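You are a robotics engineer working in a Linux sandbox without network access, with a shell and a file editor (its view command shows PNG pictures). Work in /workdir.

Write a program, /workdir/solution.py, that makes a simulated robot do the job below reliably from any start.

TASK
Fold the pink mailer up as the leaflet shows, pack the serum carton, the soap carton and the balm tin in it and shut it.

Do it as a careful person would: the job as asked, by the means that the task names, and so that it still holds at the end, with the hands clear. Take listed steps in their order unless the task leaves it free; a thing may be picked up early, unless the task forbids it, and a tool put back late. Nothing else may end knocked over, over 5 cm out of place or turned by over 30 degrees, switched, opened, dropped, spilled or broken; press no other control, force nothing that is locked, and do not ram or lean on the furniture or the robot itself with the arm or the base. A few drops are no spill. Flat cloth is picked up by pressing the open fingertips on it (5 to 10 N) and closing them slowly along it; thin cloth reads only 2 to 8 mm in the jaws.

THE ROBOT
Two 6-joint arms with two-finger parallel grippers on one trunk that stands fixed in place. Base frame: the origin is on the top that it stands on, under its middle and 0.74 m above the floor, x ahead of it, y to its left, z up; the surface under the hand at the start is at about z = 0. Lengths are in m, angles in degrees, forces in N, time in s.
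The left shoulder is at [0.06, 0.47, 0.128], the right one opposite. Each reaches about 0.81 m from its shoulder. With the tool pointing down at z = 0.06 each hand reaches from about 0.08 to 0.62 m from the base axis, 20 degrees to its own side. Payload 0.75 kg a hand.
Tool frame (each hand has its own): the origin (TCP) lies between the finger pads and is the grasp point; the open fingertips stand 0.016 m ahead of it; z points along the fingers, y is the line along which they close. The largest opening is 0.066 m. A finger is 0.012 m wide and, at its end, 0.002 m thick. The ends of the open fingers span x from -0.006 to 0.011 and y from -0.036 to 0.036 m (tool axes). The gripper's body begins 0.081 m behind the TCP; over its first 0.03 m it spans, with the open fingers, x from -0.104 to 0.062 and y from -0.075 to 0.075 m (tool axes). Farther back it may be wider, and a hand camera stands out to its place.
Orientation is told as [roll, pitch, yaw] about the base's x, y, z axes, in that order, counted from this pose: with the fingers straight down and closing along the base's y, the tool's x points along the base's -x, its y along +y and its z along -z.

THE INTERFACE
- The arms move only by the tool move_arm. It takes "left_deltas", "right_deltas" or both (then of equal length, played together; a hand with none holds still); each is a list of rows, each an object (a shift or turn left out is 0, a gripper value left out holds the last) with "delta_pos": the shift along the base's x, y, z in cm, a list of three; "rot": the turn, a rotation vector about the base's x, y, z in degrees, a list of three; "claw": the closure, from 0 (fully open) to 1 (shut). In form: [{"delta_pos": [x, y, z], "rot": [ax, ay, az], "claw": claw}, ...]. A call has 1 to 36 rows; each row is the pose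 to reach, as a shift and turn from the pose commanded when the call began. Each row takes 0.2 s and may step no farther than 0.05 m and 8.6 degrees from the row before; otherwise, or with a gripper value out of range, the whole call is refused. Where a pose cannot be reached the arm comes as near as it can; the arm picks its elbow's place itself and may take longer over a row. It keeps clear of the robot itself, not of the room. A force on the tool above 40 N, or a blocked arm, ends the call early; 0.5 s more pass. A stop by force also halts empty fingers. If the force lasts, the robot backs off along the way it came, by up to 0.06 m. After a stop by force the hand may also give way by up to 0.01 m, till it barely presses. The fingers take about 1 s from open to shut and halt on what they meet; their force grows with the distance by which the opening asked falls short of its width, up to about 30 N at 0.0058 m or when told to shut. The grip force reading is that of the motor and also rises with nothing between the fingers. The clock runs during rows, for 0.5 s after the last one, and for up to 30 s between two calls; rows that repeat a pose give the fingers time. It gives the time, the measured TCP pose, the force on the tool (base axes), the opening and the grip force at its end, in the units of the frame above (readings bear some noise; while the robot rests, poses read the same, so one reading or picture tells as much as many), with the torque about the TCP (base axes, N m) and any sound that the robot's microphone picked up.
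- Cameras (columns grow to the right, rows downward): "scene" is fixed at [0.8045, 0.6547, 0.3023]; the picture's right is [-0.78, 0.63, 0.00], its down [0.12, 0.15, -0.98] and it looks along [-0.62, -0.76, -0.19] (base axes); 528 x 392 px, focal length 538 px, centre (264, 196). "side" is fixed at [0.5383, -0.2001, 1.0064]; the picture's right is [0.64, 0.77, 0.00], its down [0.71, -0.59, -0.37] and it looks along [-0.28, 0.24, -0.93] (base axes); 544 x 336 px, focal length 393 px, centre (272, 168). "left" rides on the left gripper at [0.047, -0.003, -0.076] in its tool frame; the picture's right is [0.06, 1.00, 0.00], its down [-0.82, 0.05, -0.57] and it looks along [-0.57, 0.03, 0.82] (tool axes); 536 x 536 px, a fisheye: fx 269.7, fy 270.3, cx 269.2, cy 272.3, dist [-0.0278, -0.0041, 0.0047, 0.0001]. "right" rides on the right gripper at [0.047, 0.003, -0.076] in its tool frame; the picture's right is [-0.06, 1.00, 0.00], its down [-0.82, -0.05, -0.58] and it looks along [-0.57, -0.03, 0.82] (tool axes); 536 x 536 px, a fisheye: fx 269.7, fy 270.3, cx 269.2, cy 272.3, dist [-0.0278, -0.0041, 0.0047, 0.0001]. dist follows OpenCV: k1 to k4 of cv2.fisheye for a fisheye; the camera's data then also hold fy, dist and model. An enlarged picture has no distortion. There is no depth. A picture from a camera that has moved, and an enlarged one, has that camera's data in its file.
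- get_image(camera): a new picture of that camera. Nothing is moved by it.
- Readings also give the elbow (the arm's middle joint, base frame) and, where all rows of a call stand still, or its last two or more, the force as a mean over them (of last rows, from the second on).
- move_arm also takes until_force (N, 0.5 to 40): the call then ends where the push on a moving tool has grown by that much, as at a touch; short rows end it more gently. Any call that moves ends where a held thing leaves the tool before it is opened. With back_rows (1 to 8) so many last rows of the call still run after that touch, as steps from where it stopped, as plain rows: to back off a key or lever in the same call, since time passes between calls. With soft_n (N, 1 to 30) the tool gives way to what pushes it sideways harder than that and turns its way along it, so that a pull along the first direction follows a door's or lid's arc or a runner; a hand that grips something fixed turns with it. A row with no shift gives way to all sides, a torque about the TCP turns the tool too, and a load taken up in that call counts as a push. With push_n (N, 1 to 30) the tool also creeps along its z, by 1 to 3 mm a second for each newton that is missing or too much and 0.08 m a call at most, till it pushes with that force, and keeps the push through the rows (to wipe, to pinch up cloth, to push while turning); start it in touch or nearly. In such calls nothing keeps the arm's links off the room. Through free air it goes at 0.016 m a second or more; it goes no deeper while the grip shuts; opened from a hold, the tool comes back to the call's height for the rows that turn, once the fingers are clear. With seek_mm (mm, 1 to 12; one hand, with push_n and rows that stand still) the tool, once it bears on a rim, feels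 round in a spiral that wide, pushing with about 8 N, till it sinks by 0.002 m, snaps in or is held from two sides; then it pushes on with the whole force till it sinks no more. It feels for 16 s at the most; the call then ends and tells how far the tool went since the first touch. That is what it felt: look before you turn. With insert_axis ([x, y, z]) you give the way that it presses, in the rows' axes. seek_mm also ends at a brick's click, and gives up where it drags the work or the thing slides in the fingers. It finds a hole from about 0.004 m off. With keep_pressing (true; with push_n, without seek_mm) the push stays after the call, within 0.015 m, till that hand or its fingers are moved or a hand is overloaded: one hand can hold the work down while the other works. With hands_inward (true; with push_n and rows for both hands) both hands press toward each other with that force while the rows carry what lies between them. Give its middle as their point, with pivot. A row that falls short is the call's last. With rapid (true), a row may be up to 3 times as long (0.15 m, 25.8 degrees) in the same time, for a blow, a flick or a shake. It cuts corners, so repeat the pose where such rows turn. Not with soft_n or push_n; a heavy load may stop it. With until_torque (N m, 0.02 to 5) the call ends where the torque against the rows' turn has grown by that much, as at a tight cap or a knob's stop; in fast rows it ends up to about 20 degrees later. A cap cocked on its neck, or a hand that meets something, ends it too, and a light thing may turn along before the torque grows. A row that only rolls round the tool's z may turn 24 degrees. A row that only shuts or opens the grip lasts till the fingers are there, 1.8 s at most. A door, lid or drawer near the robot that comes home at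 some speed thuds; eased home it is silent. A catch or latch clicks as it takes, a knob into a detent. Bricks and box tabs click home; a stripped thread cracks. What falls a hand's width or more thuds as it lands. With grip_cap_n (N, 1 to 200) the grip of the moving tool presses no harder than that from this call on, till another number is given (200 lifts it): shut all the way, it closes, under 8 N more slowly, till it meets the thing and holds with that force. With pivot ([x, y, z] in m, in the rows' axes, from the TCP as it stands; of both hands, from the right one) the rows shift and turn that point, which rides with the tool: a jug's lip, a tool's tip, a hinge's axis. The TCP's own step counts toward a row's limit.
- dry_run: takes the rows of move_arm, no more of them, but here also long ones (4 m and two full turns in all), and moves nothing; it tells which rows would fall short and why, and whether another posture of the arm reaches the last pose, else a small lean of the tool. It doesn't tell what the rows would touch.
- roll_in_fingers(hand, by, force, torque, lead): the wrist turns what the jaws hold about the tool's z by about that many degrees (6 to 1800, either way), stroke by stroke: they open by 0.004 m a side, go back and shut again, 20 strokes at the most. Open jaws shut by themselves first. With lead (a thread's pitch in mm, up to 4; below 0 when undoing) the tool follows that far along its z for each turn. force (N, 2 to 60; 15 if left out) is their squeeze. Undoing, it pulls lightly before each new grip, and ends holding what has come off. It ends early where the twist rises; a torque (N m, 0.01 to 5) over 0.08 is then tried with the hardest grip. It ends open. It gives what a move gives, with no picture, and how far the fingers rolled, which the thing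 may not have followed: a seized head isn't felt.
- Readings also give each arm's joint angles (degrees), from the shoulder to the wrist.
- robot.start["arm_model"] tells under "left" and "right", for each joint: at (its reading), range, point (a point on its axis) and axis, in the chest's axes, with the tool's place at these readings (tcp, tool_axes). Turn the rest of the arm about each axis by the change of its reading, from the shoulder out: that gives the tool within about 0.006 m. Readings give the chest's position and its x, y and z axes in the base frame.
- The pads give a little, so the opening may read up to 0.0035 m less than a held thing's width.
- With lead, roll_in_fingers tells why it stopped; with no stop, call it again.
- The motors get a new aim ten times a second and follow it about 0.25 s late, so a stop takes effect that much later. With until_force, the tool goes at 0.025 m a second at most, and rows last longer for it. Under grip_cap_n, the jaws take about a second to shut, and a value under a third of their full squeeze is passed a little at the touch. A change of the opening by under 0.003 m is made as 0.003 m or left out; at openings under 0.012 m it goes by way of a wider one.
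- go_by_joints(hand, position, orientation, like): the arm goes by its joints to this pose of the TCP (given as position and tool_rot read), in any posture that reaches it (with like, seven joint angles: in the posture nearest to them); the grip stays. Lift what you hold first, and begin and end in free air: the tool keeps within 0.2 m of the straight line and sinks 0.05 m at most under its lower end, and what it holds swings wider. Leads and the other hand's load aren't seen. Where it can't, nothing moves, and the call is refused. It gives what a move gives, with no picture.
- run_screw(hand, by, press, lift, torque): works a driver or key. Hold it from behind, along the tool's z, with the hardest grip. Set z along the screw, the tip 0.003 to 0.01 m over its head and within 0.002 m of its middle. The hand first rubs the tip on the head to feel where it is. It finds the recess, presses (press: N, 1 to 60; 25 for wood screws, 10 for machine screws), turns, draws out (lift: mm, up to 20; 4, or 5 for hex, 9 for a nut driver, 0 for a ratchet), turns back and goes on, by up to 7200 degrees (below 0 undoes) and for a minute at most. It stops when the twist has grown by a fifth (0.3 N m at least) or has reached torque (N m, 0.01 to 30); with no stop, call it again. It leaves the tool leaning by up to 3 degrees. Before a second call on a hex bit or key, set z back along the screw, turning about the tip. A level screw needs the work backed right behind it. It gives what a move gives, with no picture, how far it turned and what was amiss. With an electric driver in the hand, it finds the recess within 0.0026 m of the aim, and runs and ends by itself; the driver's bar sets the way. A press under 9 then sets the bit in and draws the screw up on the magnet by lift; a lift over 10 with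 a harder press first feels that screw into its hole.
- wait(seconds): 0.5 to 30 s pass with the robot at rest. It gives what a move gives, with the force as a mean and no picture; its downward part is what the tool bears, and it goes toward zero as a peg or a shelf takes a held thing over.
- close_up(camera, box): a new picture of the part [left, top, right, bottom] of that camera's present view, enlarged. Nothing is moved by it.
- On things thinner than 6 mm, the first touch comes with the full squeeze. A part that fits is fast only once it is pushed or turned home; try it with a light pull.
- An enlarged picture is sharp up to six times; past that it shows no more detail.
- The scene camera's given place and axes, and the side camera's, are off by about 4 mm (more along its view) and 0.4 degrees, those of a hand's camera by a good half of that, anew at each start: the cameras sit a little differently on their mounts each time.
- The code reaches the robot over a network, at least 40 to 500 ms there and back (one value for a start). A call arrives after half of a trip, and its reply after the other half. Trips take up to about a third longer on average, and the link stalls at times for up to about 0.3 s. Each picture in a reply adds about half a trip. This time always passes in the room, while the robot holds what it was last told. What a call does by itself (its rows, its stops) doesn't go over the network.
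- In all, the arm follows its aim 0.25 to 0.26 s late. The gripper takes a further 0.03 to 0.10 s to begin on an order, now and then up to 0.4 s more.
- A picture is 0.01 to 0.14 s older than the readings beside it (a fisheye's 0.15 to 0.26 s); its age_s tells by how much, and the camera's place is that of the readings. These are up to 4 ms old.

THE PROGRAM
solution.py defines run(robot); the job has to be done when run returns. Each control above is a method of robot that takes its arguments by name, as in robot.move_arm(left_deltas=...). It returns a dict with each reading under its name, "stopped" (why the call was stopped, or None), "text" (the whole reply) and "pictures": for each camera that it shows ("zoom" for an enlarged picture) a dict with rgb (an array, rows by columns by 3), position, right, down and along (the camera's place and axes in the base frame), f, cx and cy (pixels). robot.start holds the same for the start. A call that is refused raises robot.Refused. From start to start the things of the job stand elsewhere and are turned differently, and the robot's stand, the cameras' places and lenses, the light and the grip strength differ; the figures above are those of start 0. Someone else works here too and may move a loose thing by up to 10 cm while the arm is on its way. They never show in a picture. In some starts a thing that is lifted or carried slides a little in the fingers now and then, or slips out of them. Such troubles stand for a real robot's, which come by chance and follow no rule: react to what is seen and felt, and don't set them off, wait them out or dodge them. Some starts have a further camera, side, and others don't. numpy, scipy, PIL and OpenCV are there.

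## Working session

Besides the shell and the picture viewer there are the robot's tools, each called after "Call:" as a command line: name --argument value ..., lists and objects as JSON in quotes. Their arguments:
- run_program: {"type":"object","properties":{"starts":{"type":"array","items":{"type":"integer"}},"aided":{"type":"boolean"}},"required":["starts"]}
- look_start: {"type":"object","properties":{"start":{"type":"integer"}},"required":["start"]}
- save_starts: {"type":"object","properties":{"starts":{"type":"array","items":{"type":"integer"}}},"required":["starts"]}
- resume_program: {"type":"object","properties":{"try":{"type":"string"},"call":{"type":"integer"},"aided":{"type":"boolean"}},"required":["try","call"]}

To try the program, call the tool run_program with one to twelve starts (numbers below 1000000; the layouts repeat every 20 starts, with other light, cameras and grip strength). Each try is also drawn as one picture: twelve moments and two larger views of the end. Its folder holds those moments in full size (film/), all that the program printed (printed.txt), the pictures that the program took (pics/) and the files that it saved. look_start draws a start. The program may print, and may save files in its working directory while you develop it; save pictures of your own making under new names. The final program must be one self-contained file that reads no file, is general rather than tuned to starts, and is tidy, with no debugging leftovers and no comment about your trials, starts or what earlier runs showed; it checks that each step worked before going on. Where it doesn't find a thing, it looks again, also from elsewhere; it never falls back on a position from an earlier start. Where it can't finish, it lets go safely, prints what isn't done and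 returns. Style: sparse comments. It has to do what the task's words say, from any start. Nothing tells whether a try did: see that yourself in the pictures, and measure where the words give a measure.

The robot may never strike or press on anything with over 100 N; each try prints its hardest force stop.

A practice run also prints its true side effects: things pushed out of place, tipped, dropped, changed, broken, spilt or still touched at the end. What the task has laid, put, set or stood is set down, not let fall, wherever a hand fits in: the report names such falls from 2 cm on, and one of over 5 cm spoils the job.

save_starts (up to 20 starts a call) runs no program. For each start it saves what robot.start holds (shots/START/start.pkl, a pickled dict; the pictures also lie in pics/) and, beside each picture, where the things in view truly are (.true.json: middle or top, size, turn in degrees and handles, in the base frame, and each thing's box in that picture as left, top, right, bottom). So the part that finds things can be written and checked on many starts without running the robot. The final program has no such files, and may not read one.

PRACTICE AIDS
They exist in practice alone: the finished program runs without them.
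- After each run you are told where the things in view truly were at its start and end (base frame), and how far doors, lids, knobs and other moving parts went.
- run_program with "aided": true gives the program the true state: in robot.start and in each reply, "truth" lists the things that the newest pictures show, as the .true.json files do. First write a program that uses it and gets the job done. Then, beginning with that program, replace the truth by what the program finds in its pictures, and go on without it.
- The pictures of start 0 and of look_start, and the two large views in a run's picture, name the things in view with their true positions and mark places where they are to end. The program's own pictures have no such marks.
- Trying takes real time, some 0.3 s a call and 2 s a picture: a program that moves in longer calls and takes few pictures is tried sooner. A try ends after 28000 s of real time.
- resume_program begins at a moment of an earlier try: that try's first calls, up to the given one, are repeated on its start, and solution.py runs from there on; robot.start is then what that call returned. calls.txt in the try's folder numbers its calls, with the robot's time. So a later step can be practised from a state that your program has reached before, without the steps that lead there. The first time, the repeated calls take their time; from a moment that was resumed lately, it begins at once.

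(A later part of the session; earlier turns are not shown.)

```bash
cd /workdir/dev; cat base.py kin.py rig.py
```

```text
import pickle, re, time
from typing import NamedTuple
import cv2
import numpy as np
from scipy import ndimage as ndi
from scipy.optimize import least_squares
from scipy.spatial.transform import Rotation

HANDS = ('left', 'right')
SIDE = {'left': 1, 'right': -1}
DOWN = np.diag([-1., 1., -1.])
UP = np.array([0., 0., 1.])


def vec(*a): return np.array(a, float)
def unit(v): return v / np.linalg.norm(v)
def sin(a): return np.sin(np.radians(a))
def cos(a): return np.cos(np.radians(a))
def atan(y, x): return np.degrees(np.arctan2(y, x))
def wrap(a): return (a + 180) % 360 - 180
def rv(v): return cv2.Rodrigues(np.radians(np.array(v, float)))[0]
def vr(R): return np.degrees(Rotation.from_matrix(R).as_rotvec())
def Rx(a): return np.array([[1, 0, 0], [0, cos(a), -sin(a)], [0, sin(a), cos(a)]])
def Ry(a): return np.array([[cos(a), 0, sin(a)], [0, 1, 0], [-sin(a), 0, cos(a)]])
def Rz(a): return np.array([[cos(a), -sin(a), 0], [sin(a), cos(a), 0], [0, 0, 1]])
def rpy(a): return Rz(a[2]) @ Ry(a[1]) @ Rx(a[0]) @ DOWN


def ori(heading, lean, spin=0):
    """Fingers leaning from straight down toward heading; with no spin they close level."""
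    return Rz(heading) @ Ry(-lean) @ Rz(spin) @ DOWN


# ---------------------------------------------------------------- arms (lengths in mm)

ELBOW = vec(59.55, 0, 300)
FORE, HAND = 300., 199.8
TIP = vec(3.5, 0, 16)   # between the fingertips, in the tool's frame
OPEN = 66.


class Pose(NamedTuple):
    """A hand's state: the point between its fingertips, its axes, its opening and the force it bears on the work with."""
    at: np.ndarray
    axes: np.ndarray
    width: float = OPEN
    push: np.ndarray = np.zeros(3)

    @property
    def tool(self): return self.at - self.axes @ TIP, self.axes
    def but(self, **changes): return self._replace(**changes)
    def moved(self, by): return Pose(self.at + by, self.axes, self.width)
    def within(self, p, R): return Pose(p + R @ self.at, R @ self.axes, self.width, R @ self.push)

    def toward(self, to, t):
        return Pose(self.at + t * (to.at - self.at), rv(t * vr(to.axes @ self.axes.T)) @ self.axes,
                    self.width + t * (to.width - self.width), self.push + t * (to.push - self.push))


def divided(paths, now, step, turn):
    """Cuts the hands' paths into equally many short steps."""
    poses = {h: [] for h in paths}
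    for i in range(max(map(len, paths.values()))):
        to = {h: path[min(i, len(path) - 1)] for h, path in paths.items()}
        n = max(max(np.linalg.norm(to[h].at - now[h].at) / step, np.linalg.norm(vr(to[h].axes @ now[h].axes.T)) / turn)
                for h in paths)
        n = max(1, int(np.ceil(n - 1e-6)))
        for h in paths:
            poses[h] += [now[h].toward(to[h], k / n) for k in range(1, n + 1)]
        now = to
    return poses


def shoulder(h): return vec(60, 470 * SIDE[h], 128)


def chain(h, q):
    m, p = -SIDE[h], shoulder(h)
    R = Rz(m * q[0])
    axes = [m * UP, R[:, 1], R[:, 1]]
    R = R @ Ry(q[1])
    elbow = p + R @ ELBOW
    R = R @ Ry(q[2])
    wrist = elbow + R[:, 2] * FORE
    axes.append(m * R[:, 2])
    R = R @ Rz(m * q[3])
    axes.append(R[:, 1])
    R = R @ Ry(q[4]) @ Rz(m * q[5])
    axes.append(m * R[:, 2])
    return wrist + R[:, 2] * HAND, R, np.array([p, p, elbow, elbow, wrist, wrist]), np.array(axes)


def fk(h, q): return chain(h, q)[:2]


def ik(h, p, R):
    m, upper, bend = -SIDE[h], np.linalg.norm(ELBOW), atan(ELBOW[0], ELBOW[2])
    w = p - R[:, 2] * HAND - shoulder(h)
    a, r = atan(w[1], w[0]), np.hypot(w[0], w[1])
    e = np.degrees(np.arccos(np.clip((w @ w - upper ** 2 - FORE ** 2) / (2 * upper * FORE), -1, 1)))
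    s = atan(r, w[2]) - atan(FORE * sin(e), upper + FORE * cos(e))
    W = (Rz(a) @ Ry(s + e)).T @ R
    return vec(m * a, s - bend, e + bend, m * atan(W[1, 2], W[0, 2]),
               atan(np.hypot(W[0, 2], W[1, 2]), W[2, 2]), m * atan(W[2, 1], -W[2, 0]))


def margin(h, pose):
    """Degrees left before the pose runs into a joint limit, a stretched arm or a straight wrist."""
    q = ik(h, *pose.tool)
    return min(q[2] - 22, 170 - q[2], 66 - q[1], q[1] + 100, 122 - q[4], q[4] - 12, 168 - abs(q[5]), 150 - abs(q[3]))


def droop(h, q, push=np.zeros(3)):
    """Each joint's sag under the arm's weight and its push, and half the width of its friction band."""
    p, R, P, A = chain(h, q)
    masses = [((P[1] + P[2]) / 2, .8, 2), ((P[2] + P[4]) / 2, .75, 3), (P[4] + R @ [-20, 0, 100], .8, 6)]
    load = vec(*[sum(np.cross(c - P[j], -.0098 * m * UP) @ A[j] for c, m, n in masses if j < n) for j in range(6)])
    pushed = (np.cross(p + R @ TIP - P, push / 1000) * A).sum(1)
    return (load * [.25, .155, .195, .55, .4, .5] - pushed * [.8, .3, .35, .9, .45, 3],
            vec(.26, .2, .55, .2, .12, .35) + abs(load) * [0, .07, 0, .2, .4, 0])


class Stuck(Exception):
    pass


class Arm:
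    def __init__(self, name):
        self.name = name
        self.offset = np.zeros(6)   # true joint angles less their readings
        self.mount = np.zeros(6)    # the hand camera's shift and turn on its mount
        self.way = np.zeros(6)      # which way each joint last moved, -1 to 1
        self.trim = np.zeros(6)
        self.low = 0.               # how much lower than reckoned its fingertips are
        self.sent = self.aim = None


class Rig:
    """Moves both fingertip points to true poses, making up for joint offsets, sag and friction."""

    def __init__(self, robot):
        self.robot, self.reply = robot, robot.start
        self.arms = {h: Arm(h) for h in HANDS}
        self.log = [('start', {}, robot.start)]
        self.sliding = True
        for h in HANDS:
            self.resync(h)

    def call(self, name, **args):
        reply = getattr(self.robot, name)(**args)
        if 'left_position' in reply:
            self.reply = reply
        self.log.append((name, args, reply))
        return reply

    def read(self, h):
        return 1000 * vec(*self.reply[h + '_position']), rpy(self.reply[h + '_tool_rot'])

    def joints(self, h): return ik(h, *self.read(h))
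    def width(self, h): return 1000 * self.reply[h + '_grip_width']
    def force(self, h): return vec(*self.reply[h + '_wrist_force'])

    def pose(self, h):
        p, R = fk(h, self.joints(h) + self.arms[h].offset)
        return Pose(p + R @ TIP - self.arms[h].low * UP, R, self.width(h))

    def wanted(self, h, to): return ik(h, *to.moved(self.arms[h].low * UP).tool) - self.arms[h].offset

    def resync(self, h):
        arm = self.arms[h]
        width = arm.aim.width if arm.aim else OPEN
        arm.sent, arm.aim, arm.trim = Pose(*self.read(h), width), self.pose(h).but(width=width), np.zeros(6)

    def jump(self, h, to):
        """Goes through free air by the joints, which also makes the commanded pose known."""
        arm = self.arms[h]
        at, turn = fk(h, self.wanted(h, to))
        angles = Rotation.from_matrix(turn @ DOWN).as_euler('xyz', degrees=True)
        self.call('go_by_joints', hand=h, position=(at / 1000).tolist(), orientation=angles.tolist())
        arm.sent, arm.aim, arm.trim = Pose(at, turn, arm.aim.width), to.but(width=arm.aim.width), np.zeros(6)

    def send(self, rows, **options):
        """Plays the commanded poses; goes on where card merely slipped from between the fingers."""
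        while rows:
            rows = divided(rows, {h: self.arms[h].sent for h in rows}, 48, 8.4)
            deltas, done = {}, min(36, *map(len, rows.values()))
            for h, poses in rows.items():
                p0, R0 = self.arms[h].sent[:2]
                deltas[h + '_deltas'] = [{'delta_pos': ((to.at - p0) / 10).tolist(), 'rot': vr(to.axes @ R0.T).tolist(),
                                          'claw': float(np.clip(1 - to.width / OPEN, 0, 1))} for to in poses[:done]]
                self.arms[h].sent = poses[done - 1]
            reply = self.call('move_arm', **deltas, **options)
            if reply['stopped'] or 'measured one' in reply['text']:
                print('STOP', reply['t'], reply['stopped'] or reply['text'][-200:])
                slipped = re.search(r'row (\d+) .*left the tool', reply['stopped'] or '')
                if not (slipped and self.sliding):
                    for h in HANDS:
                        self.resync(h)
                    raise Stuck('a hand was stopped: %s' % reply['stopped'])
                count, done = max(map(len, rows.values())), max(min(int(slipped[1]), done) - 1, 0)
                for h, arm in self.arms.items():
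                    rows.setdefault(h, [arm.sent] * count)
                    arm.sent = Pose(*self.read(h), rows[h][done].width)
            rows = {h: poses[done:] for h, poses in rows.items() if poses[done:]}
        return True

    def go(self, step=25., turn=6., hold=0, lead=.9, **paths):
        """The hands pass the poses of their paths together; lead is the share of the joints' friction made up for."""
        rows = {}
        for h, poses in divided(paths, {h: self.arms[h].aim for h in paths}, step, turn).items():
            arm, last, rows[h] = self.arms[h], self.joints(h), []
            for to in poses:
                q = self.wanted(h, to)
                if margin(h, to) < -3:
                    raise Stuck('the %s hand cannot reach %s %s' % (h, to.at.round(), q.round()))
                arm.way, last = np.clip(arm.way + (q - last) / .12, -1, 1), q
                rows[h].append(self.command(h, to, lead))
            rows[h] += rows[h][-1:] * hold
        for h in paths:
            self.arms[h].aim = paths[h][-1]
        return self.send(rows)

    def command(self, h, to, lead=.9):
        arm, q = self.arms[h], self.wanted(h, to)
        sag, band = droop(h, q, to.push)
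        return Pose(*fk(h, q - sag + arm.way * band * lead + arm.trim), to.width)

    def travel(self, step=35., hold=0, **paths):
        """Like go, but the hands turn the way round that their joints allow."""
        fine, now = {h: [] for h in paths}, {h: self.arms[h].aim for h in paths}
        for i in range(max(map(len, paths.values()))):
            to = {h: path[min(i, len(path) - 1)] for h, path in paths.items()}
            ends = {h: [ik(h, *pose.tool) for pose in (now[h], to[h])] for h in paths}
            n = max(max(np.linalg.norm(to[h].at - now[h].at) / step, abs(b - a).max() / 7) for h, (a, b) in ends.items())
            for h, (a, b) in ends.items():
                for t in np.linspace(0, 1, int(n) + 2)[1:]:
                    pose = now[h].toward(to[h], t)
                    fine[h].append(pose.but(axes=fk(h, a + t * (b - a))[1]) if abs(a - b)[[3, 5]].max() > 60 else pose)
            now = to
        return self.go(step=45, turn=8, hold=hold, **fine)

    def miss(self, h): return self.pose(h).at - self.arms[h].aim.at

    def settle(self, *hands, tolerance=.8, tries=3):
        """Works the last few millimetres off in free air."""
        for _ in range(tries):
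            rows = {}
            for h in hands:
                arm = self.arms[h]
                if np.linalg.norm(self.miss(h)) > tolerance:
                    error = self.wanted(h, arm.aim) - self.joints(h)
                    error[abs(error) < [.04, .04, .05, .15, .1, .5]] = 0
                    onward = error * arm.way > .8 * abs(error)
                    arm.trim = np.clip(arm.trim + error * np.where(onward, 1, .4), -1, 1)
                    arm.way = np.where(error != 0, np.sign(error), arm.way)
                    rows[h] = [self.command(h, arm.aim)]
            if rows:
                self.send(rows)

    def camera(self, picture, name):
        """The picture with its camera's place in mm, corrected for a hand's calibration."""
        view = dict(picture, position=1000 * picture['position'], axes=np.c_[picture['right'], picture['down'], picture['along']])
        view['axes'] = Rotation.from_matrix(view['axes']).as_matrix()
        view['name'] = name
        if name in HANDS:
            p, R = self.read(name)
            view['joints'] = self.joints(name)
            view['seat'] = R.T @ (view['position'] - p), R.T @ view['axes']
            view['position'], view['axes'] = seated(view, self.arms[name].offset, self.arms[name].mount)
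        return view

    def look(self, name):
        return self.camera(self.call('get_image', camera=name)['pictures'][name], name)


def seated(view, offset, mount):
    p, R = fk(view['name'], view['joints'] + offset)
    return p + R @ (view['seat'][0] + mount[:3]), R @ rv(mount[3:]) @ view['seat'][1]
```

```bash
cd /workdir/dev; cat model.py vision.py calib.py
```

```text
# ---------------------------------------------------------------- the mailer
# Its frame: the middle of its floor, u toward the front wall, v to the left of that, z up.

CARD = 3.


def both_sides(points): return vec(*points, *[(u, -v) for u, v in points[::-1]])


def blank():
    """Panels by name: (parent, hinge point, hinge axis, outline on the flat blank)."""
    ear = vec((62.3, 94.5), (62.3, 146.3), (66.3, 150.3), (102.4, 150.3), (115.6, 125.8), (118.2, 94.5))
    wing = vec((-122.8, 87.8), (-123.6, 94.6), (-126.4, 102.6), (-133.2, 112.6), (-142, 120.6), (-154, 128.6),
               (-171.6, 138.8), (-209.6, 138.8), (-227.2, 87.8))
    inner = both_sides([(165.5, 56.4), (225.2, 53.6), (225.2, 42.4), (228, 40.6), (228, 21.8), (225.2, 20)])[:, ::-1]
    panels = {
        'floor': (None, None, None, both_sides([(59, 98), (-59, 98)])),
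        'front': ('floor', (59, 0), (0, -1), both_sides([(109.6, 2), (114.5, 9), (120.3, 10.7), (120.3, 95), (59, 95)])),
        'back': ('floor', (-59, 0), (0, 1), both_sides([(-59, 95), (-119.7, 95)])),
        'lid': ('back', (-119.7, 0), (0, 1), both_sides([(-119.7, 87.8), (-234, 87.8)])),
        'tuck': ('lid', (-234, 0), (0, 1),
                 both_sides([(-234, 82.4), (-269, 82.4), (-277, 81), (-283.3, 76.5), (-287.7, 70), (-289.2, 62)]))}
    for s in (1, -1):
        panels['front ear', s] = 'front', (0, 94.5 * s), (s, 0), ear * [1, s]
        panels['back ear', s] = 'back', (0, 94.5 * s), (s, 0), ear * [-1, s]
        panels['outer', s] = 'floor', (0, 98 * s), (s, 0), both_sides([(98 * s, 60.4), (159.5 * s, 60.4)])[:, ::-1]
        panels['top', s] = ('outer', s), (0, 159.5 * s), (s, 0), both_sides([(159.5 * s, 56.6), (165.5 * s, 56.4)])[:, ::-1]
        panels['inner', s] = ('top', s), (0, 165.5 * s), (s, 0), inner * [1, s]
        panels['wing', s] = 'lid', (0, 87.8 * s), (s, 0), wing * [1, s]
    return panels


PANELS = blank()
SLOTS = [vec((18.4, 89.7), (43.6, 89.7), (43.6, 94.5), (18.4, 94.5)) * [a, b] for a in (1, -1) for b in (1, -1)]


def placed(place):
    """The mailer's frame from (x, y, heading)."""
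    return vec(place[0], place[1], 0), Rz(place[2])


def frames(angles, floor=(np.zeros(3), np.eye(3))):
    out = {'floor': floor}
    for name, (parent, point, axis, _) in PANELS.items():
        if parent:
            (p, R), hinge, turn = out[parent], vec(*point, CARD / 2), rv(vec(*axis, 0) * angles.get(name, 0.))
            out[name] = p + R @ (hinge - turn @ hinge), R @ turn
    return out


# ---------------------------------------------------------------- seeing

def project(view, points):
    x, y, z = np.moveaxis((points - view['position']) @ view['axes'], -1, 0)
    if view.get('model') == 'fisheye':
        r = np.hypot(x, y) + 1e-9
        t = np.arctan2(r, z)
        s = t * np.polyval([*view['dist'][::-1], 1], t * t) / r
    else:
        s = 1 / np.maximum(z, 1.)
    return np.stack([view['cx'] + view['f'] * x * s, view['cy'] + view.get('fy', view['f']) * y * s], -1)


def rays(view, pixels):
    x, y = (pixels[..., 0] - view['cx']) / view['f'], (pixels[..., 1] - view['cy']) / view.get('fy', view['f'])
    z = np.ones_like(x)
    if view.get('model') == 'fisheye':
        t = r = np.hypot(x, y) + 1e-9
        for _ in range(5):
            t = r / np.polyval([*view['dist'][::-1], 1], t * t)
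        x, y, z = x / r * np.sin(t), y / r * np.sin(t), np.cos(t)
    d = np.stack([x, y, z], -1) @ view['axes'].T
    return d / np.linalg.norm(d, axis=-1, keepdims=True)


def sample(image, pixels, outside=np.nan):
    return ndi.map_coordinates(image, [pixels[..., 1] - .5, pixels[..., 0] - .5], order=1, cval=outside)


def shifted(view, change):
    return dict(view, position=view['position'] + change[:3], axes=rv(change[3:6]) @ view['axes'])


def develop(view):
    """Adds maps of pinkness (0 on grey, 1 on the mailer) and of brightness (1 on the table)."""
    if 'pink' not in view:
        rgb = cv2.GaussianBlur(view['rgb'].astype(np.float32), (0, 0), .7) + 6
        red, blue, light = np.log(rgb[..., 0] / rgb[..., 1]), np.log(rgb[..., 2] / rgb[..., 1]), rgb.mean(2)
        lit = light > .6 * np.percentile(light, 85)
        grey = lit & (red < np.percentile(red[lit], 5) + .2)
        red, blue = red - np.median(red[grey]), blue - np.median(blue[grey])
        view['pink'] = np.clip((red + 2 * np.minimum(blue, 0)) / .4, 0, 1.3)
        view['light'] = light / np.percentile(light[lit], 60)
    return view


def flat_blank(scale):
    mask = np.zeros((int(640 * scale),) * 2, np.float32)
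    for *_, outline in PANELS.values():
        cv2.fillPoly(mask, [np.round(((outline[:, ::-1] + 320) * scale - .5) * 16).astype(np.int32)], 1, shift=4)
    return mask


def rim_points():
    mask, points, normals = flat_blank(2), [], []
    def solid(p): return mask[int((p[0] + 320) * 2), int((p[1] + 320) * 2)] > 0
    for *_, outline in PANELS.values():
        for a, b in zip(outline, np.roll(outline, -1, 0)):
            along = unit(b - a)
            for s in np.arange(3, np.linalg.norm(b - a) - 2, 5):
                for n in (along[::-1] * [1, -1], along[::-1] * [-1, 1]):
                    p = a + s * along
                    if solid(p - 1.5 * n) and not solid(p + 1.5 * n) and not solid(p + 7 * n):
                        points.append((*p, CARD))
                        normals.append((*n, 0))
    return vec(*points), vec(*normals)


RIM, RIM_NORMALS = rim_points()


def spot_blank(views):
    """Slides the blank's shape over the table as the views show it; gives its place and how much of it is seen."""
    cell = 5
    x, y = np.meshgrid(np.arange(-250, 800, cell), np.arange(-700, 700, cell), indexing='ij')
    table = np.stack([x + cell / 2, y + cell / 2, 0 * x + CARD], -1)
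    votes = np.zeros(x.shape, np.float32)
    for view in map(develop, views):
        at = project(view, table)
        pink, light = sample(view['pink'], at, 0), sample(view['light'], at, 0)
        votes += np.where(light < .35, 0, np.where(pink > .5, 1, np.where(light > .6, -1, 0))) * (x > -30)
    shape, best = flat_blank(1 / cell), (-np.inf, None)
    shape -= .5 * (cv2.dilate(shape, np.ones((9, 9))) - shape)
    for heading in range(-180, 180, 3):
        turned = cv2.warpAffine(shape, cv2.getRotationMatrix2D((63.5, 63.5), heading, 1), shape.shape)
        score = cv2.matchTemplate(votes, turned, cv2.TM_CCORR)
        i, j = np.unravel_index(score.argmax(), score.shape)
        if score[i, j] > best[0]:
            best = score[i, j], vec(x[i, j] + 320, y[i, j] + 320, heading)
    return best[1], best[0] / shape.clip(0).sum()


def fit_view(view, place, reach=(26, 18, 12, 7, 4, 3)):
    """Finds where the camera stands relative to the flat blank, from the blank's rim."""
    develop(view)
    p, R = placed(place)
    points, outward = p + RIM @ R.T, RIM_NORMALS @ R.T
    change, rows = np.zeros(6), np.arange(len(points))
    for wide in reach:
        now = shifted(view, change)
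        at = project(now, points)
        normal = (project(now, points + np.cross(outward, UP)) - at)[:, ::-1] * [1, -1]
        normal *= np.sign(((project(now, points + outward) - at) * normal).sum(1, keepdims=True))
        normal /= np.linalg.norm(normal, axis=1, keepdims=True) + 1e-9
        steps = np.arange(-wide - 3, wide + 3.01, .5)
        line = at[:, None] + normal[:, None] * steps[:, None]
        pink, light = sample(view['pink'], line), sample(view['light'], line, 0)
        drop = np.nan_to_num((pink * light.clip(0, .5) * 2)[:, :-4] - (pink * light.clip(0, .5) * 2)[:, 4:])
        k = drop[:, 4:-4].argmax(1) + 4
        a, b, c = drop[rows, k - 1], drop[rows, k], drop[rows, k + 1]
        good = (b > .22) & (light[rows, k + 8] > .55 * light[rows, k - 4]) & (light[rows, k - 4] > .3)
        if good.sum() < 30:
            return None
        target = at + normal * (steps[k + 2] + np.clip(.25 * (a - c) / np.minimum(a - 2 * b + c, -1e-6), -.5, .5))[:, None]
        fit = least_squares(lambda x: np.r_[((project(shifted(view, x), points[good]) - target[good]) * normal[good]).sum(1),
                                            x[:3] / 60, x[3:] / 10], change, loss='cauchy', f_scale=wide / 6)
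        change = fit.x
    close = abs(fit.fun[:-6]) < .8
    if close.sum() < 45 or close.mean() < .6:
        return None
    found = shifted(view, change)
    spread = np.linalg.inv(fit.jac.T @ fit.jac) * .7 ** 2 + np.diag([.4] * 3 + [.08] * 3) ** 2
    return dict(view=view, position=R.T @ (found['position'] - p), axes=R.T @ found['axes'],
                weight=np.linalg.inv(np.linalg.cholesky(spread)), count=close.sum())


def solve_offsets(sights, place):
    """The mailer's place, and each arm's joint offsets and camera seat, that best explain the sights."""
    prior = np.tile([2, 1.5, 2, 4, 3, 2] + [2] * 3 + [.25] * 3, 2)

    def errors(x):
        (p, R), out = placed(x[:3]), [x[3:] / prior]
        for sight in sights:
            view = sight['view']
            if view['name'] in HANDS:
                own = x[3:].reshape(2, 12)[HANDS.index(view['name'])]
                at, axes = seated(view, own[:6], own[6:])
                out.append(sight['weight'] @ np.r_[p + R @ sight['position'] - at, vr(R @ sight['axes'] @ axes.T)])
            else:
                out.append(np.r_[(p + R @ sight['position'] - view['position']) / 5, vr(R @ sight['axes'] @ view['axes'].T) / .4])
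        return np.concatenate(out)
    fit = least_squares(errors, np.r_[place, np.zeros(24)], loss='soft_l1', f_scale=2)
    return fit.x[:3], fit.x[3:].reshape(2, 12), np.sqrt(np.mean(fit.fun ** 2))


PARK = {h: Pose(vec(300, 400 * SIDE[h], 200), ori(-60 * SIDE[h], 0)) for h in HANDS}


def survey_poses(h, place):
    """Tool poses that show the blank from many sides."""
    p, R = placed(place)
    home, poses = atan(*(p - shoulder(h))[1::-1]), []
    for heading, lean, spin, away, u, v in ((0, 10, 0, 200, -30, 0), (50, 35, -40, 170, -20, 20), (0, 35, 80, 150, -30, -30),
                                            (-50, 35, 40, 170, 0, 0), (0, 30, -80, 130, 0, 60), (0, 0, -130, 150, 0, 20),
                                            (0, 45, 0, 130, -20, 50), (0, 0, 60, 120, -10, 40)):
        turn = ori(home + heading * SIDE[h], lean, spin * SIDE[h])
        at = p + R @ [u, v * SIDE[h], 0] - turn @ [-.12 * away, 0, away]
        at[0] = max(at[0], 215)
        while margin(h, Pose(at, turn)) < 8 and np.linalg.norm((at - shoulder(h))[:2]) > 350:
            at[:2] += 10 * unit((shoulder(h) - at)[:2])
        if margin(h, Pose(at, turn)) > 0:
            poses.append(Pose(at, turn))
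    return poses


def calibrate(rig):
    for h in HANDS:
        rig.jump(h, PARK[h])
    scene = rig.look('scene')
    place, seen = spot_blank([scene])
    print('spot', place, seen)
    sights = []
    for h in ('right', 'left'):
        for pose in survey_poses(h, place):
            rig.travel(hold=3, **{h: [pose]})
            view = rig.look(h)
            known = any(s['view']['name'] == h for s in sights)
            sight = fit_view(view, place if known else spot_blank([view])[0])
            print(h, sight and sight['count'], rig.miss(h).round(1), end='; ')
            if sight:
                sights.append(sight)
                place, own, rms = solve_offsets(sights, place)
                for name, values in zip(HANDS, own):
                    rig.arms[name].offset, rig.arms[name].mount = values[:6], values[6:]
                    rig.arms[name].aim = rig.pose(name)
        rig.travel(**{h: [PARK[h]]})
    print('\nplace', place.round(1), own.round(1), rms)
    return place
```

```bash
cd /workdir/dev; cat job.py devx.py gx.py
```

```text
# ---------------------------------------------------------------- handling

def other(h): return HANDS[h == 'left']


def by_lower_tip(point, axes, width=OPEN, push=np.zeros(3)):
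    """The pose that brings the lower of the two fingertips to this point."""
    return Pose(point + axes[:, 1] * np.sign(axes[2, 1]) * width / 2, axes, width, push)


class Hands:
    """Moves given in the mailer's frame."""

    def __init__(self, rig, place):
        self.rig, self.place, self.angles = rig, place, {}

    def world(self, paths): return {h: [to.within(*placed(self.place)) for to in path] for h, path in paths.items()}

    def local(self, pose):
        p, R = placed(self.place)
        return pose.within(-R.T @ p, R.T)

    def aim(self, h): return self.local(self.rig.arms[h].aim)
    def pose(self, h): return self.local(self.rig.pose(h))

    def go(self, step=25., turn=6., hold=0, lead=.9, **paths):
        return self.rig.go(step, turn, hold, lead, **self.world(paths))

    def travel(self, hold=0, **paths):
        return self.rig.travel(hold=hold, **self.world(paths))

    def rise(self, h, z):
        now = self.aim(h)
        self.go(**{h: [now.moved(4 * UP), now.moved(max(z - now.at[2], 4) * UP)]})

    def land(self, h, to, start=70):
        """Comes down on what lies at this pose, and learns the fingertips' height from the touch."""
        self.travel(**{h: [to.moved(start * UP)]})
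        self.go(step=15, **{h: [to.moved(14 * UP), to.moved(7 * UP)]})
        self.rig.settle(h, tries=2)
        self.go(step=2.5, **{h: [to.moved(-UP), to.moved(-UP).but(push=-3 * UP)]})
        self.rig.arms[h].low += self.pose(h).at[2] - to.at[2]
        print('land', h, round(self.rig.arms[h].low, 1), self.rig.force(h), end='; ')

    def pin(self, h, u, v, axes, force=18, start=90):
        """Holds the mailer down with the shut fingertips."""
        to = Pose(vec(u, v, CARD + 5 * abs(axes[2, 0]) + 2 * abs(axes[2, 1])), axes, 0)
        self.land(h, to, start)
        self.go(**{h: [to.but(push=-force * UP)]})

    def lift(self, h, hinge, out, length, spin, angle, force=7):
        """Raises a flat panel by the friction of one fingertip on its edge, till the crease takes a set."""
        axes = ori(atan(-out[1], -out[0]), 8, spin)
        def at(a, r, force=0., down=0.):
            way = out * cos(a) + UP * sin(a)
            return by_lower_tip(hinge + r * way - down * UP, axes, 42, -force * way - down * UP)
        self.land(h, at(0, length + 5))
        self.go(step=3, **{h: [at(0, length + 5, 0, .8), at(0, length - 3, 0, .8)]})
        self.go(lead=0, **{h: [at(0, length - 3, f, .8) for f in (force / 2, force)]})
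        self.go(lead=0, **{h: [at(a, length - 3, force) for a in np.r_[2:angle + 1:4]]})
        self.tell('top %s' % self.rig.force(h))
        self.go(step=6, **{h: [at(angle, length), at(angle - 4, length + 14)]})

    def wedge_front_wall(self):
        """Slides a finger under the raised ear and on under the wall, and lifts that."""
        axes = ori(90, 52, -90)
        def at(a, v, push=(0, 0, 0)): return by_lower_tip(vec(59 + 46 * cos(a), v, 46 * sin(a)), axes, OPEN, vec(*push))
        self.travel(right=[at(4, -172).moved(40 * UP)])
        self.go(step=15, right=[at(4, -165)])
        self.rig.settle('right')
        self.go(step=6, right=[at(4, -135), at(3, -100, (0, 3, 0)), at(3, -80, (0, 4, 0))])
        self.tell('wedged %s' % (self.pose('right').at - self.aim('right').at))
        self.go(step=5, right=[at(a, -80, (-5 * sin(a), 0, 5 * cos(a))) for a in range(10, 61, 10)])
        self.tell('raised %s' % (self.pose('right').at - self.aim('right').at))
        self.go(step=10, right=[at(40, -84), at(22, -100), at(18, -175)])

    def fold(self, h, hinge, out, length, axes, width, angle, force, dwell=3, wait=0):
        """Gets a fingertip under a raised panel and pushes it over, while the other hand bears against that."""
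        holder = self.aim(other(h))
        def at(a, r, force=0.):
            normal = UP * cos(a) - out * sin(a)
            return by_lower_tip(hinge + r * (out * cos(a) + UP * sin(a)) + 1.5 * (UP - normal), axes, width, force * normal)
        self.travel(**{h: [at(45, length + 45)]})
        self.go(step=15, **{h: [at(8, length + 18)]})
        path = [at(a, length - 13, force * np.clip(a / 25 - 1, 0, 1)) for a in np.linspace(10, angle, 19)]
        self.go(step=8, hold=dwell, **{h: path, other(h): [holder.but(push=holder.push - to.push * [.7, .7, 0]) for to in path]})
        if wait:
            self.rig.call('wait', seconds=wait)
        self.tell('pressed %s %s %s' % (self.pose(h).at - self.aim(h).at, self.rig.force(h), self.rig.force(other(h))))
        self.go(step=10, **{h: [at(a, length - 13) for a in np.linspace(angle, 75, 8)] + [at(70, length + 20)], other(h): [holder]})

    def sweep_front_ear(self, h):
        """Pushes the ear round its upright hinge, low down, so that the wall stays where it is."""
        s = SIDE[h]
        def at(a, force=0.):
            way, normal = vec(-sin(a), s * cos(a), 0), vec(-cos(a), -s * sin(a), 0)
            axes = ori(-s * np.interp(a, [40, 120], [135, 90]), 38, 90 * s)
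            return Pose(vec(60, 94.5 * s, 16) + 44 * way - 4 * normal, axes, 0, force * normal)
        self.travel(**{h: [at(-80).moved(70 * UP)]})
        self.go(step=12, **{h: [at(a, 2 * (a > -30)) for a in np.r_[-80:131:10]]})
        self.tell('swept')
        self.go(step=15, **{h: [at(a) for a in (110, 85, 60, 40)] + [at(40).moved(65 * UP)]})

    def crease_front_ear(self, h):
        """Brings the ear on round with one finger and pinches it against the wall."""
        s = SIDE[h]
        axes, hinge = ori(-90 * s, 10 if s < 0 else 18, 0), vec(60, 94.5 * s, 40)
        def at(a, r=40): return Pose(hinge + r * vec(-sin(a), s * cos(a), 0) + [OPEN / 2, 0, 0], axes)
        self.travel(**{h: [at(25).moved(45 * UP)]})
        self.tell('between')
        self.go(step=12, **{h: [at(a) for a in np.r_[25:131:15]]})
        pinch = Pose(hinge + [-2, -35 * s, 0], axes, 0)
        self.go(step=5, hold=8, **{h: [pinch]})
        self.tell('pinched %.1f' % self.rig.width(h))
        self.go(step=5, **{h: [at(135)]})
        self.go(step=12, **{h: [at(a) for a in (115, 95, 75)]})
        self.rise(h, 100)

    def on_side(self, h, u, finger, outer, top, inner, r, lean, width, force):
        """The inward (finger = 1) or outward (-1) fingertip on the inner wall, r from its crease."""
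        s = SIDE[h]
        def way(a): return vec(0, s * cos(a), sin(a))
        total = outer + top + inner
        tip = vec(u, 98 * s, 1.5) + 61.5 * way(outer) + 6 * way(outer + top) + r * way(total) + 1.5 * way(total - 90)
        return Pose(tip - finger * way(180 - lean) * width / 2, ori(-90 * s, lean, 90 * s), width, force * way(total + 90))

    def along_side(self, h, u, finger, stages, hold=0):
        """Passes these stages of the side's folding, while the other hand bears against the push."""
        stages, path = vec(*stages), []
        for a, b in zip(stages, stages[1:]):
            n = int(max(abs(b - a)[:3].max() / 7, abs(b - a)[3] / 8, abs(b - a)[6] / 4, 1))
            path += [self.on_side(h, u, finger, *(a + t * (b - a))) for t in np.linspace(0, 1, n + 1)[1:]]
        holder = self.aim(other(h))
        against = [holder.but(push=holder.push * UP - to.push * [0, .8, 0]) for to in path]
        self.go(step=12, hold=hold, **{h: path, other(h): against})
        self.tell('%s %s %.1f %s' % (stages[-1], self.pose(h).at - self.aim(h).at, self.rig.width(h), self.rig.force(h)))

    def raise_side(self, h, u):
        """Gets a finger under the lifted inner wall and pushes it up until the outer wall stands."""
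        start = 0, 0, 9, 66, 35, 40, 0
        self.travel(**{h: [self.on_side(h, u, -1, *start).moved(60 * UP)]})
        self.go(step=15, **{h: [self.on_side(h, u, -1, *start)]})
        self.along_side(h, u, -1, [start, (0, 0, 11, 42, 35, 40, 0), (0, 10, 25, 42, 35, 40, 2.5), (90, 10, 25, 42, 35, 40, 2.5)])
        self.along_side(h, u, -1, [(90, 10, 25, 42, 35, 40, 0), (25, 5, 20, 42, 35, OPEN, 0)])

    def crease_top(self, h, u):
        """Pushes so near the wall's two creases that the outer one has to give."""
        start = 25, 5, 20, 10, 35, OPEN, 0
        self.go(step=10, **{h: [self.on_side(h, u, -1, *start)]})
        self.rig.settle(h, tries=2)
        self.along_side(h, u, -1, [start, (90, 5, 20, 10, 35, OPEN, 3)])
        self.along_side(h, u, -1, [(90, 5, 20, 10, 35, OPEN, 3), (90, 10, 25, 10, 35, OPEN, 13), (90, 50, 25, 10, 35, OPEN, 14)])
        self.along_side(h, u, -1, [(90, 50, 25, 10, 35, OPEN, 14), (90, 100, 25, 10, 20, OPEN, 15)], 12)
        self.along_side(h, u, -1, [(90, 100, 25, 10, 20, OPEN, 15), (88, 60, 20, 10, 35, OPEN, 2), (32, 48, 15, 10, 35, OPEN, 0)])
        self.go(**{h: [self.aim(h).moved(vec(0, 25 * SIDE[h], 45)), self.aim(h).moved(vec(0, 60 * SIDE[h], 70))]})
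        self.tell('left')

    def on_back_ear(self, angle, width=0, press=8):
        along, out = vec(-cos(angle), 0, sin(angle)), vec(sin(angle), 0, cos(angle))
        return Pose(vec(-59, -94.5, 1.5) + 34 * along + 30 * out, ori(180, angle - 60 + min(angle / 2, 10), 180), width, -press * UP)

    def take_back_ear(self):
        grip = self.on_back_ear(0, 24, 0)
        self.travel(right=[grip.moved(50 * UP)])
        self.go(step=12, right=[grip])
        self.rig.settle('right')
        self.go(hold=4, right=[grip.but(width=0)])
        self.tell('ear held %.1f' % self.rig.width('right'))

    def raise_back(self, start, end):
        self.go(step=4, turn=4, right=[self.on_back_ear(a) for a in np.linspace(start, end, 2)[:1]] +
                [self.on_back_ear(a) for a in np.arange(start + 3, end + 1, 3)])
        self.tell('back %d %s %s' % (end, self.pose('right').at - self.aim('right').at, self.rig.force('right')))

    def roll_side(self, h):
        s = SIDE[h]
        def at(a, r=48, lean=48, width=50, force=3.):
            normal = vec(0, -s * sin(a), cos(a))
            tip = vec(8, s * (98 + r * cos(a)), 1.5 + r * sin(a)) - 1.5 * normal
            return by_lower_tip(tip, ori(-90 * s, lean, 90 * s), width, force * normal)
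        near = at(42, force=0).moved(vec(0, 55 * s, 0))
        self.travel(**{h: [near.moved(70 * UP), near]})
        self.go(step=10, **{h: [at(42, force=1)]})
        self.tell('under %s' % (self.pose(h).at - self.aim(h).at))
        self.go(step=8, **{h: [at(a) for a in range(48, 91, 6)]})
        self.tell('up %s' % (self.pose(h).at - self.aim(h).at))
        self.go(step=6, **{h: [at(90, 38, 35, 58, 2)]})
        self.tell('on %s' % (self.pose(h).at - self.aim(h).at))
        self.along_side(h, 8, 1, [(90, 72, 20, 40, 35, 58, 3), (90, 92, 25, 40, 14, 48, 4), (90, 95, 40, 40, 0, 38, 4)])
        self.go(step=4, hold=2, **{h: [self.astride(h, 38, 15, 3)]})
        self.tell('down %s %.1f %s' % (self.pose(h).at - self.aim(h).at, self.rig.width(h), self.rig.force(h)))
        self.go(hold=3, **{h: [self.astride(h, w, 13, 5) for w in (34, 30, 26, 22, 18, 14, 10, 5, 0)]})
        self.tell('squeezed %s %.1f %s' % (self.pose(h).at - self.aim(h).at, self.rig.width(h), self.rig.force(h)))

    def astride(self, h, width, z, down=0., v=None):
        s = SIDE[h]
        return Pose(vec(8, s * (v or 99.5 - max(width, 9) / 2), z), ori(-90 * s, 0, 90 * s), width, -down * UP)

    def seat_side(self, h):
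        """Eases the pinch so that the tabs drop into their slots, and presses them home."""
        self.go(hold=4, **{h: [self.astride(h, 12, 13, 4, 95)]})
        self.tell('eased')
        self.go(hold=1, **{h: [self.astride(h, 24, 13, 0, 95)]})
        self.go(**{h: [self.astride(h, 24, 80, 0, 95)]})
        self.go(hold=3, **{h: [self.astride(h, 0, 80, 0, 93)]})
        self.go(step=4, **{h: [self.astride(h, 0, 72, 0, 93)]})
        self.rig.settle(h)
        self.go(step=3, hold=2, **{h: [self.astride(h, 0, 65, f, 93) for f in (0, 5, 10, 15, 20)]})
        self.tell('pressed %s %s' % (self.pose(h).at - self.aim(h).at, self.rig.force(h)))
        self.go(**{h: [self.astride(h, 0, 66, 0, 93), self.astride(h, 0, 80, 0, 94)]})

    def hold_side(self, h):
        self.go(hold=2, **{h: [self.astride(h, 26, 80, 0, 95)]})
        self.go(step=12, **{h: [self.astride(h, 26, 30, 0, 95)]})
        self.rig.settle(h)
        self.go(hold=4, **{h: [self.astride(h, 0, 30, 0, 95)]})
        self.go(**{h: [self.astride(h, 0, 30, 6, 95)]})
        self.tell('holding %.1f' % self.rig.width(h))
np.set_printoptions(suppress=True,linewidth=200,precision=1)
SHORT={'front wall':'front','back wall':'back','lid':'lid'}
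for _w,_s in (('left',-1),('right',1)):
    for _a,_b in (('front ear','front ear'),('back ear','back ear'),('outer wall','outer'),('wall top','top'),('inner wall','inner'),('lid wing','wing')): SHORT[_w+' '+_a]=(_b,_s)
def truth(r): return {t['name'].replace('pink mailer ',''):t for t in r.get('truth',[])}
def tangles(r): return {SHORT.get(k,'tuck' if 'tuck' in k or 'flap' in k else k):t['now'] for k,t in truth(r).items() if 'now' in t}
def sname(k): return k if isinstance(k,str) else ''.join(w[:2] for w in k[0].split())+'+-'[k[1]<0]
def tplace(T):
    c=np.array(T['pink mailer']['centre'])[:2]*1000; a=wrap(2*(T['pink mailer']['yaw']-90))/2
    loc={'front wall':(59,0),'back wall':(-59,0),'left outer wall':(0,-98),'right outer wall':(0,98)}
    A=np.array([(0,0)]+[loc[k] for k in loc if k in T]); B=np.array([c]+[np.array(T[k]['pivot'][:2])*1000 for k in loc if k in T])
    return least_squares(lambda x:np.r_[(A@Rz(x[2])[:2,:2].T+x[:2]-B).ravel(),(x[2]-a)*1.0],[*c,a]).x
_last={}
def tell(rig,tag=''):
    r=rig.log[-1][2]; T=truth(r); m=T.get('pink mailer')
    print(len(rig.log)-1,tag,'%s z%d t%d'%(tplace(T).round(1),m['centre'][2]*1000,m['tilt']) if m else '',' '.join('%s=%.1f'%(sname(k),v) for k,v in sorted(tangles(r).items(),key=lambda kv:sname(kv[0])) if abs(v-_last.get(k,0))>.7),*[l for _,_,x in rig.log[_last.get('n',1):] for l in x.get('text','').split('\n') if 'sound' in l or 'click' in l or 'heard' in l]); _last.update({k:v for k,v in tangles(r).items() if abs(v-_last.get(k,0))>.7}); _last['n']=len(rig.log)
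def save(rig,**extra):
    pickle.dump(rig.log,open('log.pkl','wb'))
    pickle.dump(dict(arms={h:dict(vars(a),aim=tuple(a.aim),sent=tuple(a.sent)) for h,a in rig.arms.items()},calls=len(rig.log)-1,**extra),open('state.pkl','wb'))
def restore(rig,state):
    for h,a in state['arms'].items():
        vars(rig.arms[h]).update(a)
        for k in ('aim','sent'): setattr(rig.arms[h],k,Pose(*a[k]))
    return state
def zoom(rig,cam,X,half):
    v=SCENE(rig,cam); u=project(v,X); H,Wd=v['rgb'].shape[:2]
    r=half*v['f']/((X-v['position'])@v['axes'][:,2]); r=max(r,H/12); a=r*Wd/H
    u=np.clip(u,[a,r],[Wd-a,H-r])
    z=rig.call('close_up',camera=cam,box=[float(u[0]-a),float(u[1]-r),float(u[0]+a),float(u[1]+r)])
    return rig.camera(z['pictures']['zoom'],cam)
def begin(robot,fresh=False):
    rig=Rig(robot); restore(rig,STATE)
    if fresh:
        for h in HANDS: rig.jump(h,PARK[h])
    return rig
def lowest(rig,h):
    p,R=rig.pose(h)[:2]; w=rig.width(h)/2
    return min((p+R@[a,b,0])[2] for a in (-5,5) for b in (-w-1,w+1))

_cams={}
def SCENE(rig,cam):
    if cam not in _cams:
        _cams[cam]=rig.camera(rig.log[0][2]['pictures'][cam],cam) if cam in rig.log[0][2].get('pictures',{}) else rig.look(cam)
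    return _cams[cam]
def _tell(self,tag=''): tell(self.rig,tag)
Hands.tell=_tell
def tlocate(job,look=True):
    if look: job.rig.look('scene')
    job.rig.call('wait',seconds=.5) if 'pink mailer' not in truth(job.rig.log[-1][2]) else None
    t=tplace(truth(job.rig.log[-1][2])); job.place=t+job.gauge
def start_job(robot,fresh=False):
    rig=begin(robot,fresh); job=Hands(rig,STATE['place']); job.gauge=STATE.get('gauge'); job.angles=STATE.get('angles',{})
    if job.gauge is None: job.gauge=STATE['place']-tplace(truth(robot.start)); rig.arms['right'].low=2.7; rig.arms['left'].low=1.
    return rig,job
def mark(job,name='state.pkl'):
    rig=job.rig
    pickle.dump(dict(arms={h:dict(vars(a),aim=tuple(a.aim),sent=tuple(a.sent)) for h,a in rig.arms.items()},calls=len(rig.log)-1,place=job.place,gauge=job.gauge,angles=job.angles),open(name,'wb')); print('MARK',name,len(rig.log)-1)
def repin(job,h,u,v,axes,start=20):
    job.rise(h,start); job.pin(h,u,v,axes,start=start); tlocate(job); job.tell('pinned')
def back_ear(job,h):
    s=SIDE[h]; a=(h,vec(-88,94.5*s,0),vec(0,s,0),55.8)
    job.lift(*a,90*s,62); job.tell('lifted')
    job.fold(*a,ori(-90*s,35,90*s),30,173,2,3); job.tell('ear'); job.rise(h,130); job.angles['back ear',s]=93
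def front_ear(job,h):
    A=job.angles; A['front ear',SIDE[h]]=93
    job.sweep_front_ear(h); job.crease_front_ear(h); job.tell('front ear'); check(job,('front ear',SIDE[h]),80,100); A['front']=85; A['front ear',SIDE[h]]=93
def check(job,k,lo,hi):
    if DRY: return
    a=tangles(job.rig.reply).get(k)
    if a is not None and not lo<=a<=hi: raise Stuck('%s at %s'%(k,a))
DRY=False
def side(job,h):
    s=SIDE[h]; A=job.angles
    job.lift(h,vec(-18,162.5*s,0),vec(0,s,0),62.7,90*s,70,9); job.tell('lifted'); job.rise(h,90)
    job.raise_side(h)
    job.tell('let go'); check(job,('outer',s),35,60)
    job.rise(h,140); A['outer',s]=43; A['top',s]=7; A['inner',s]=14
```

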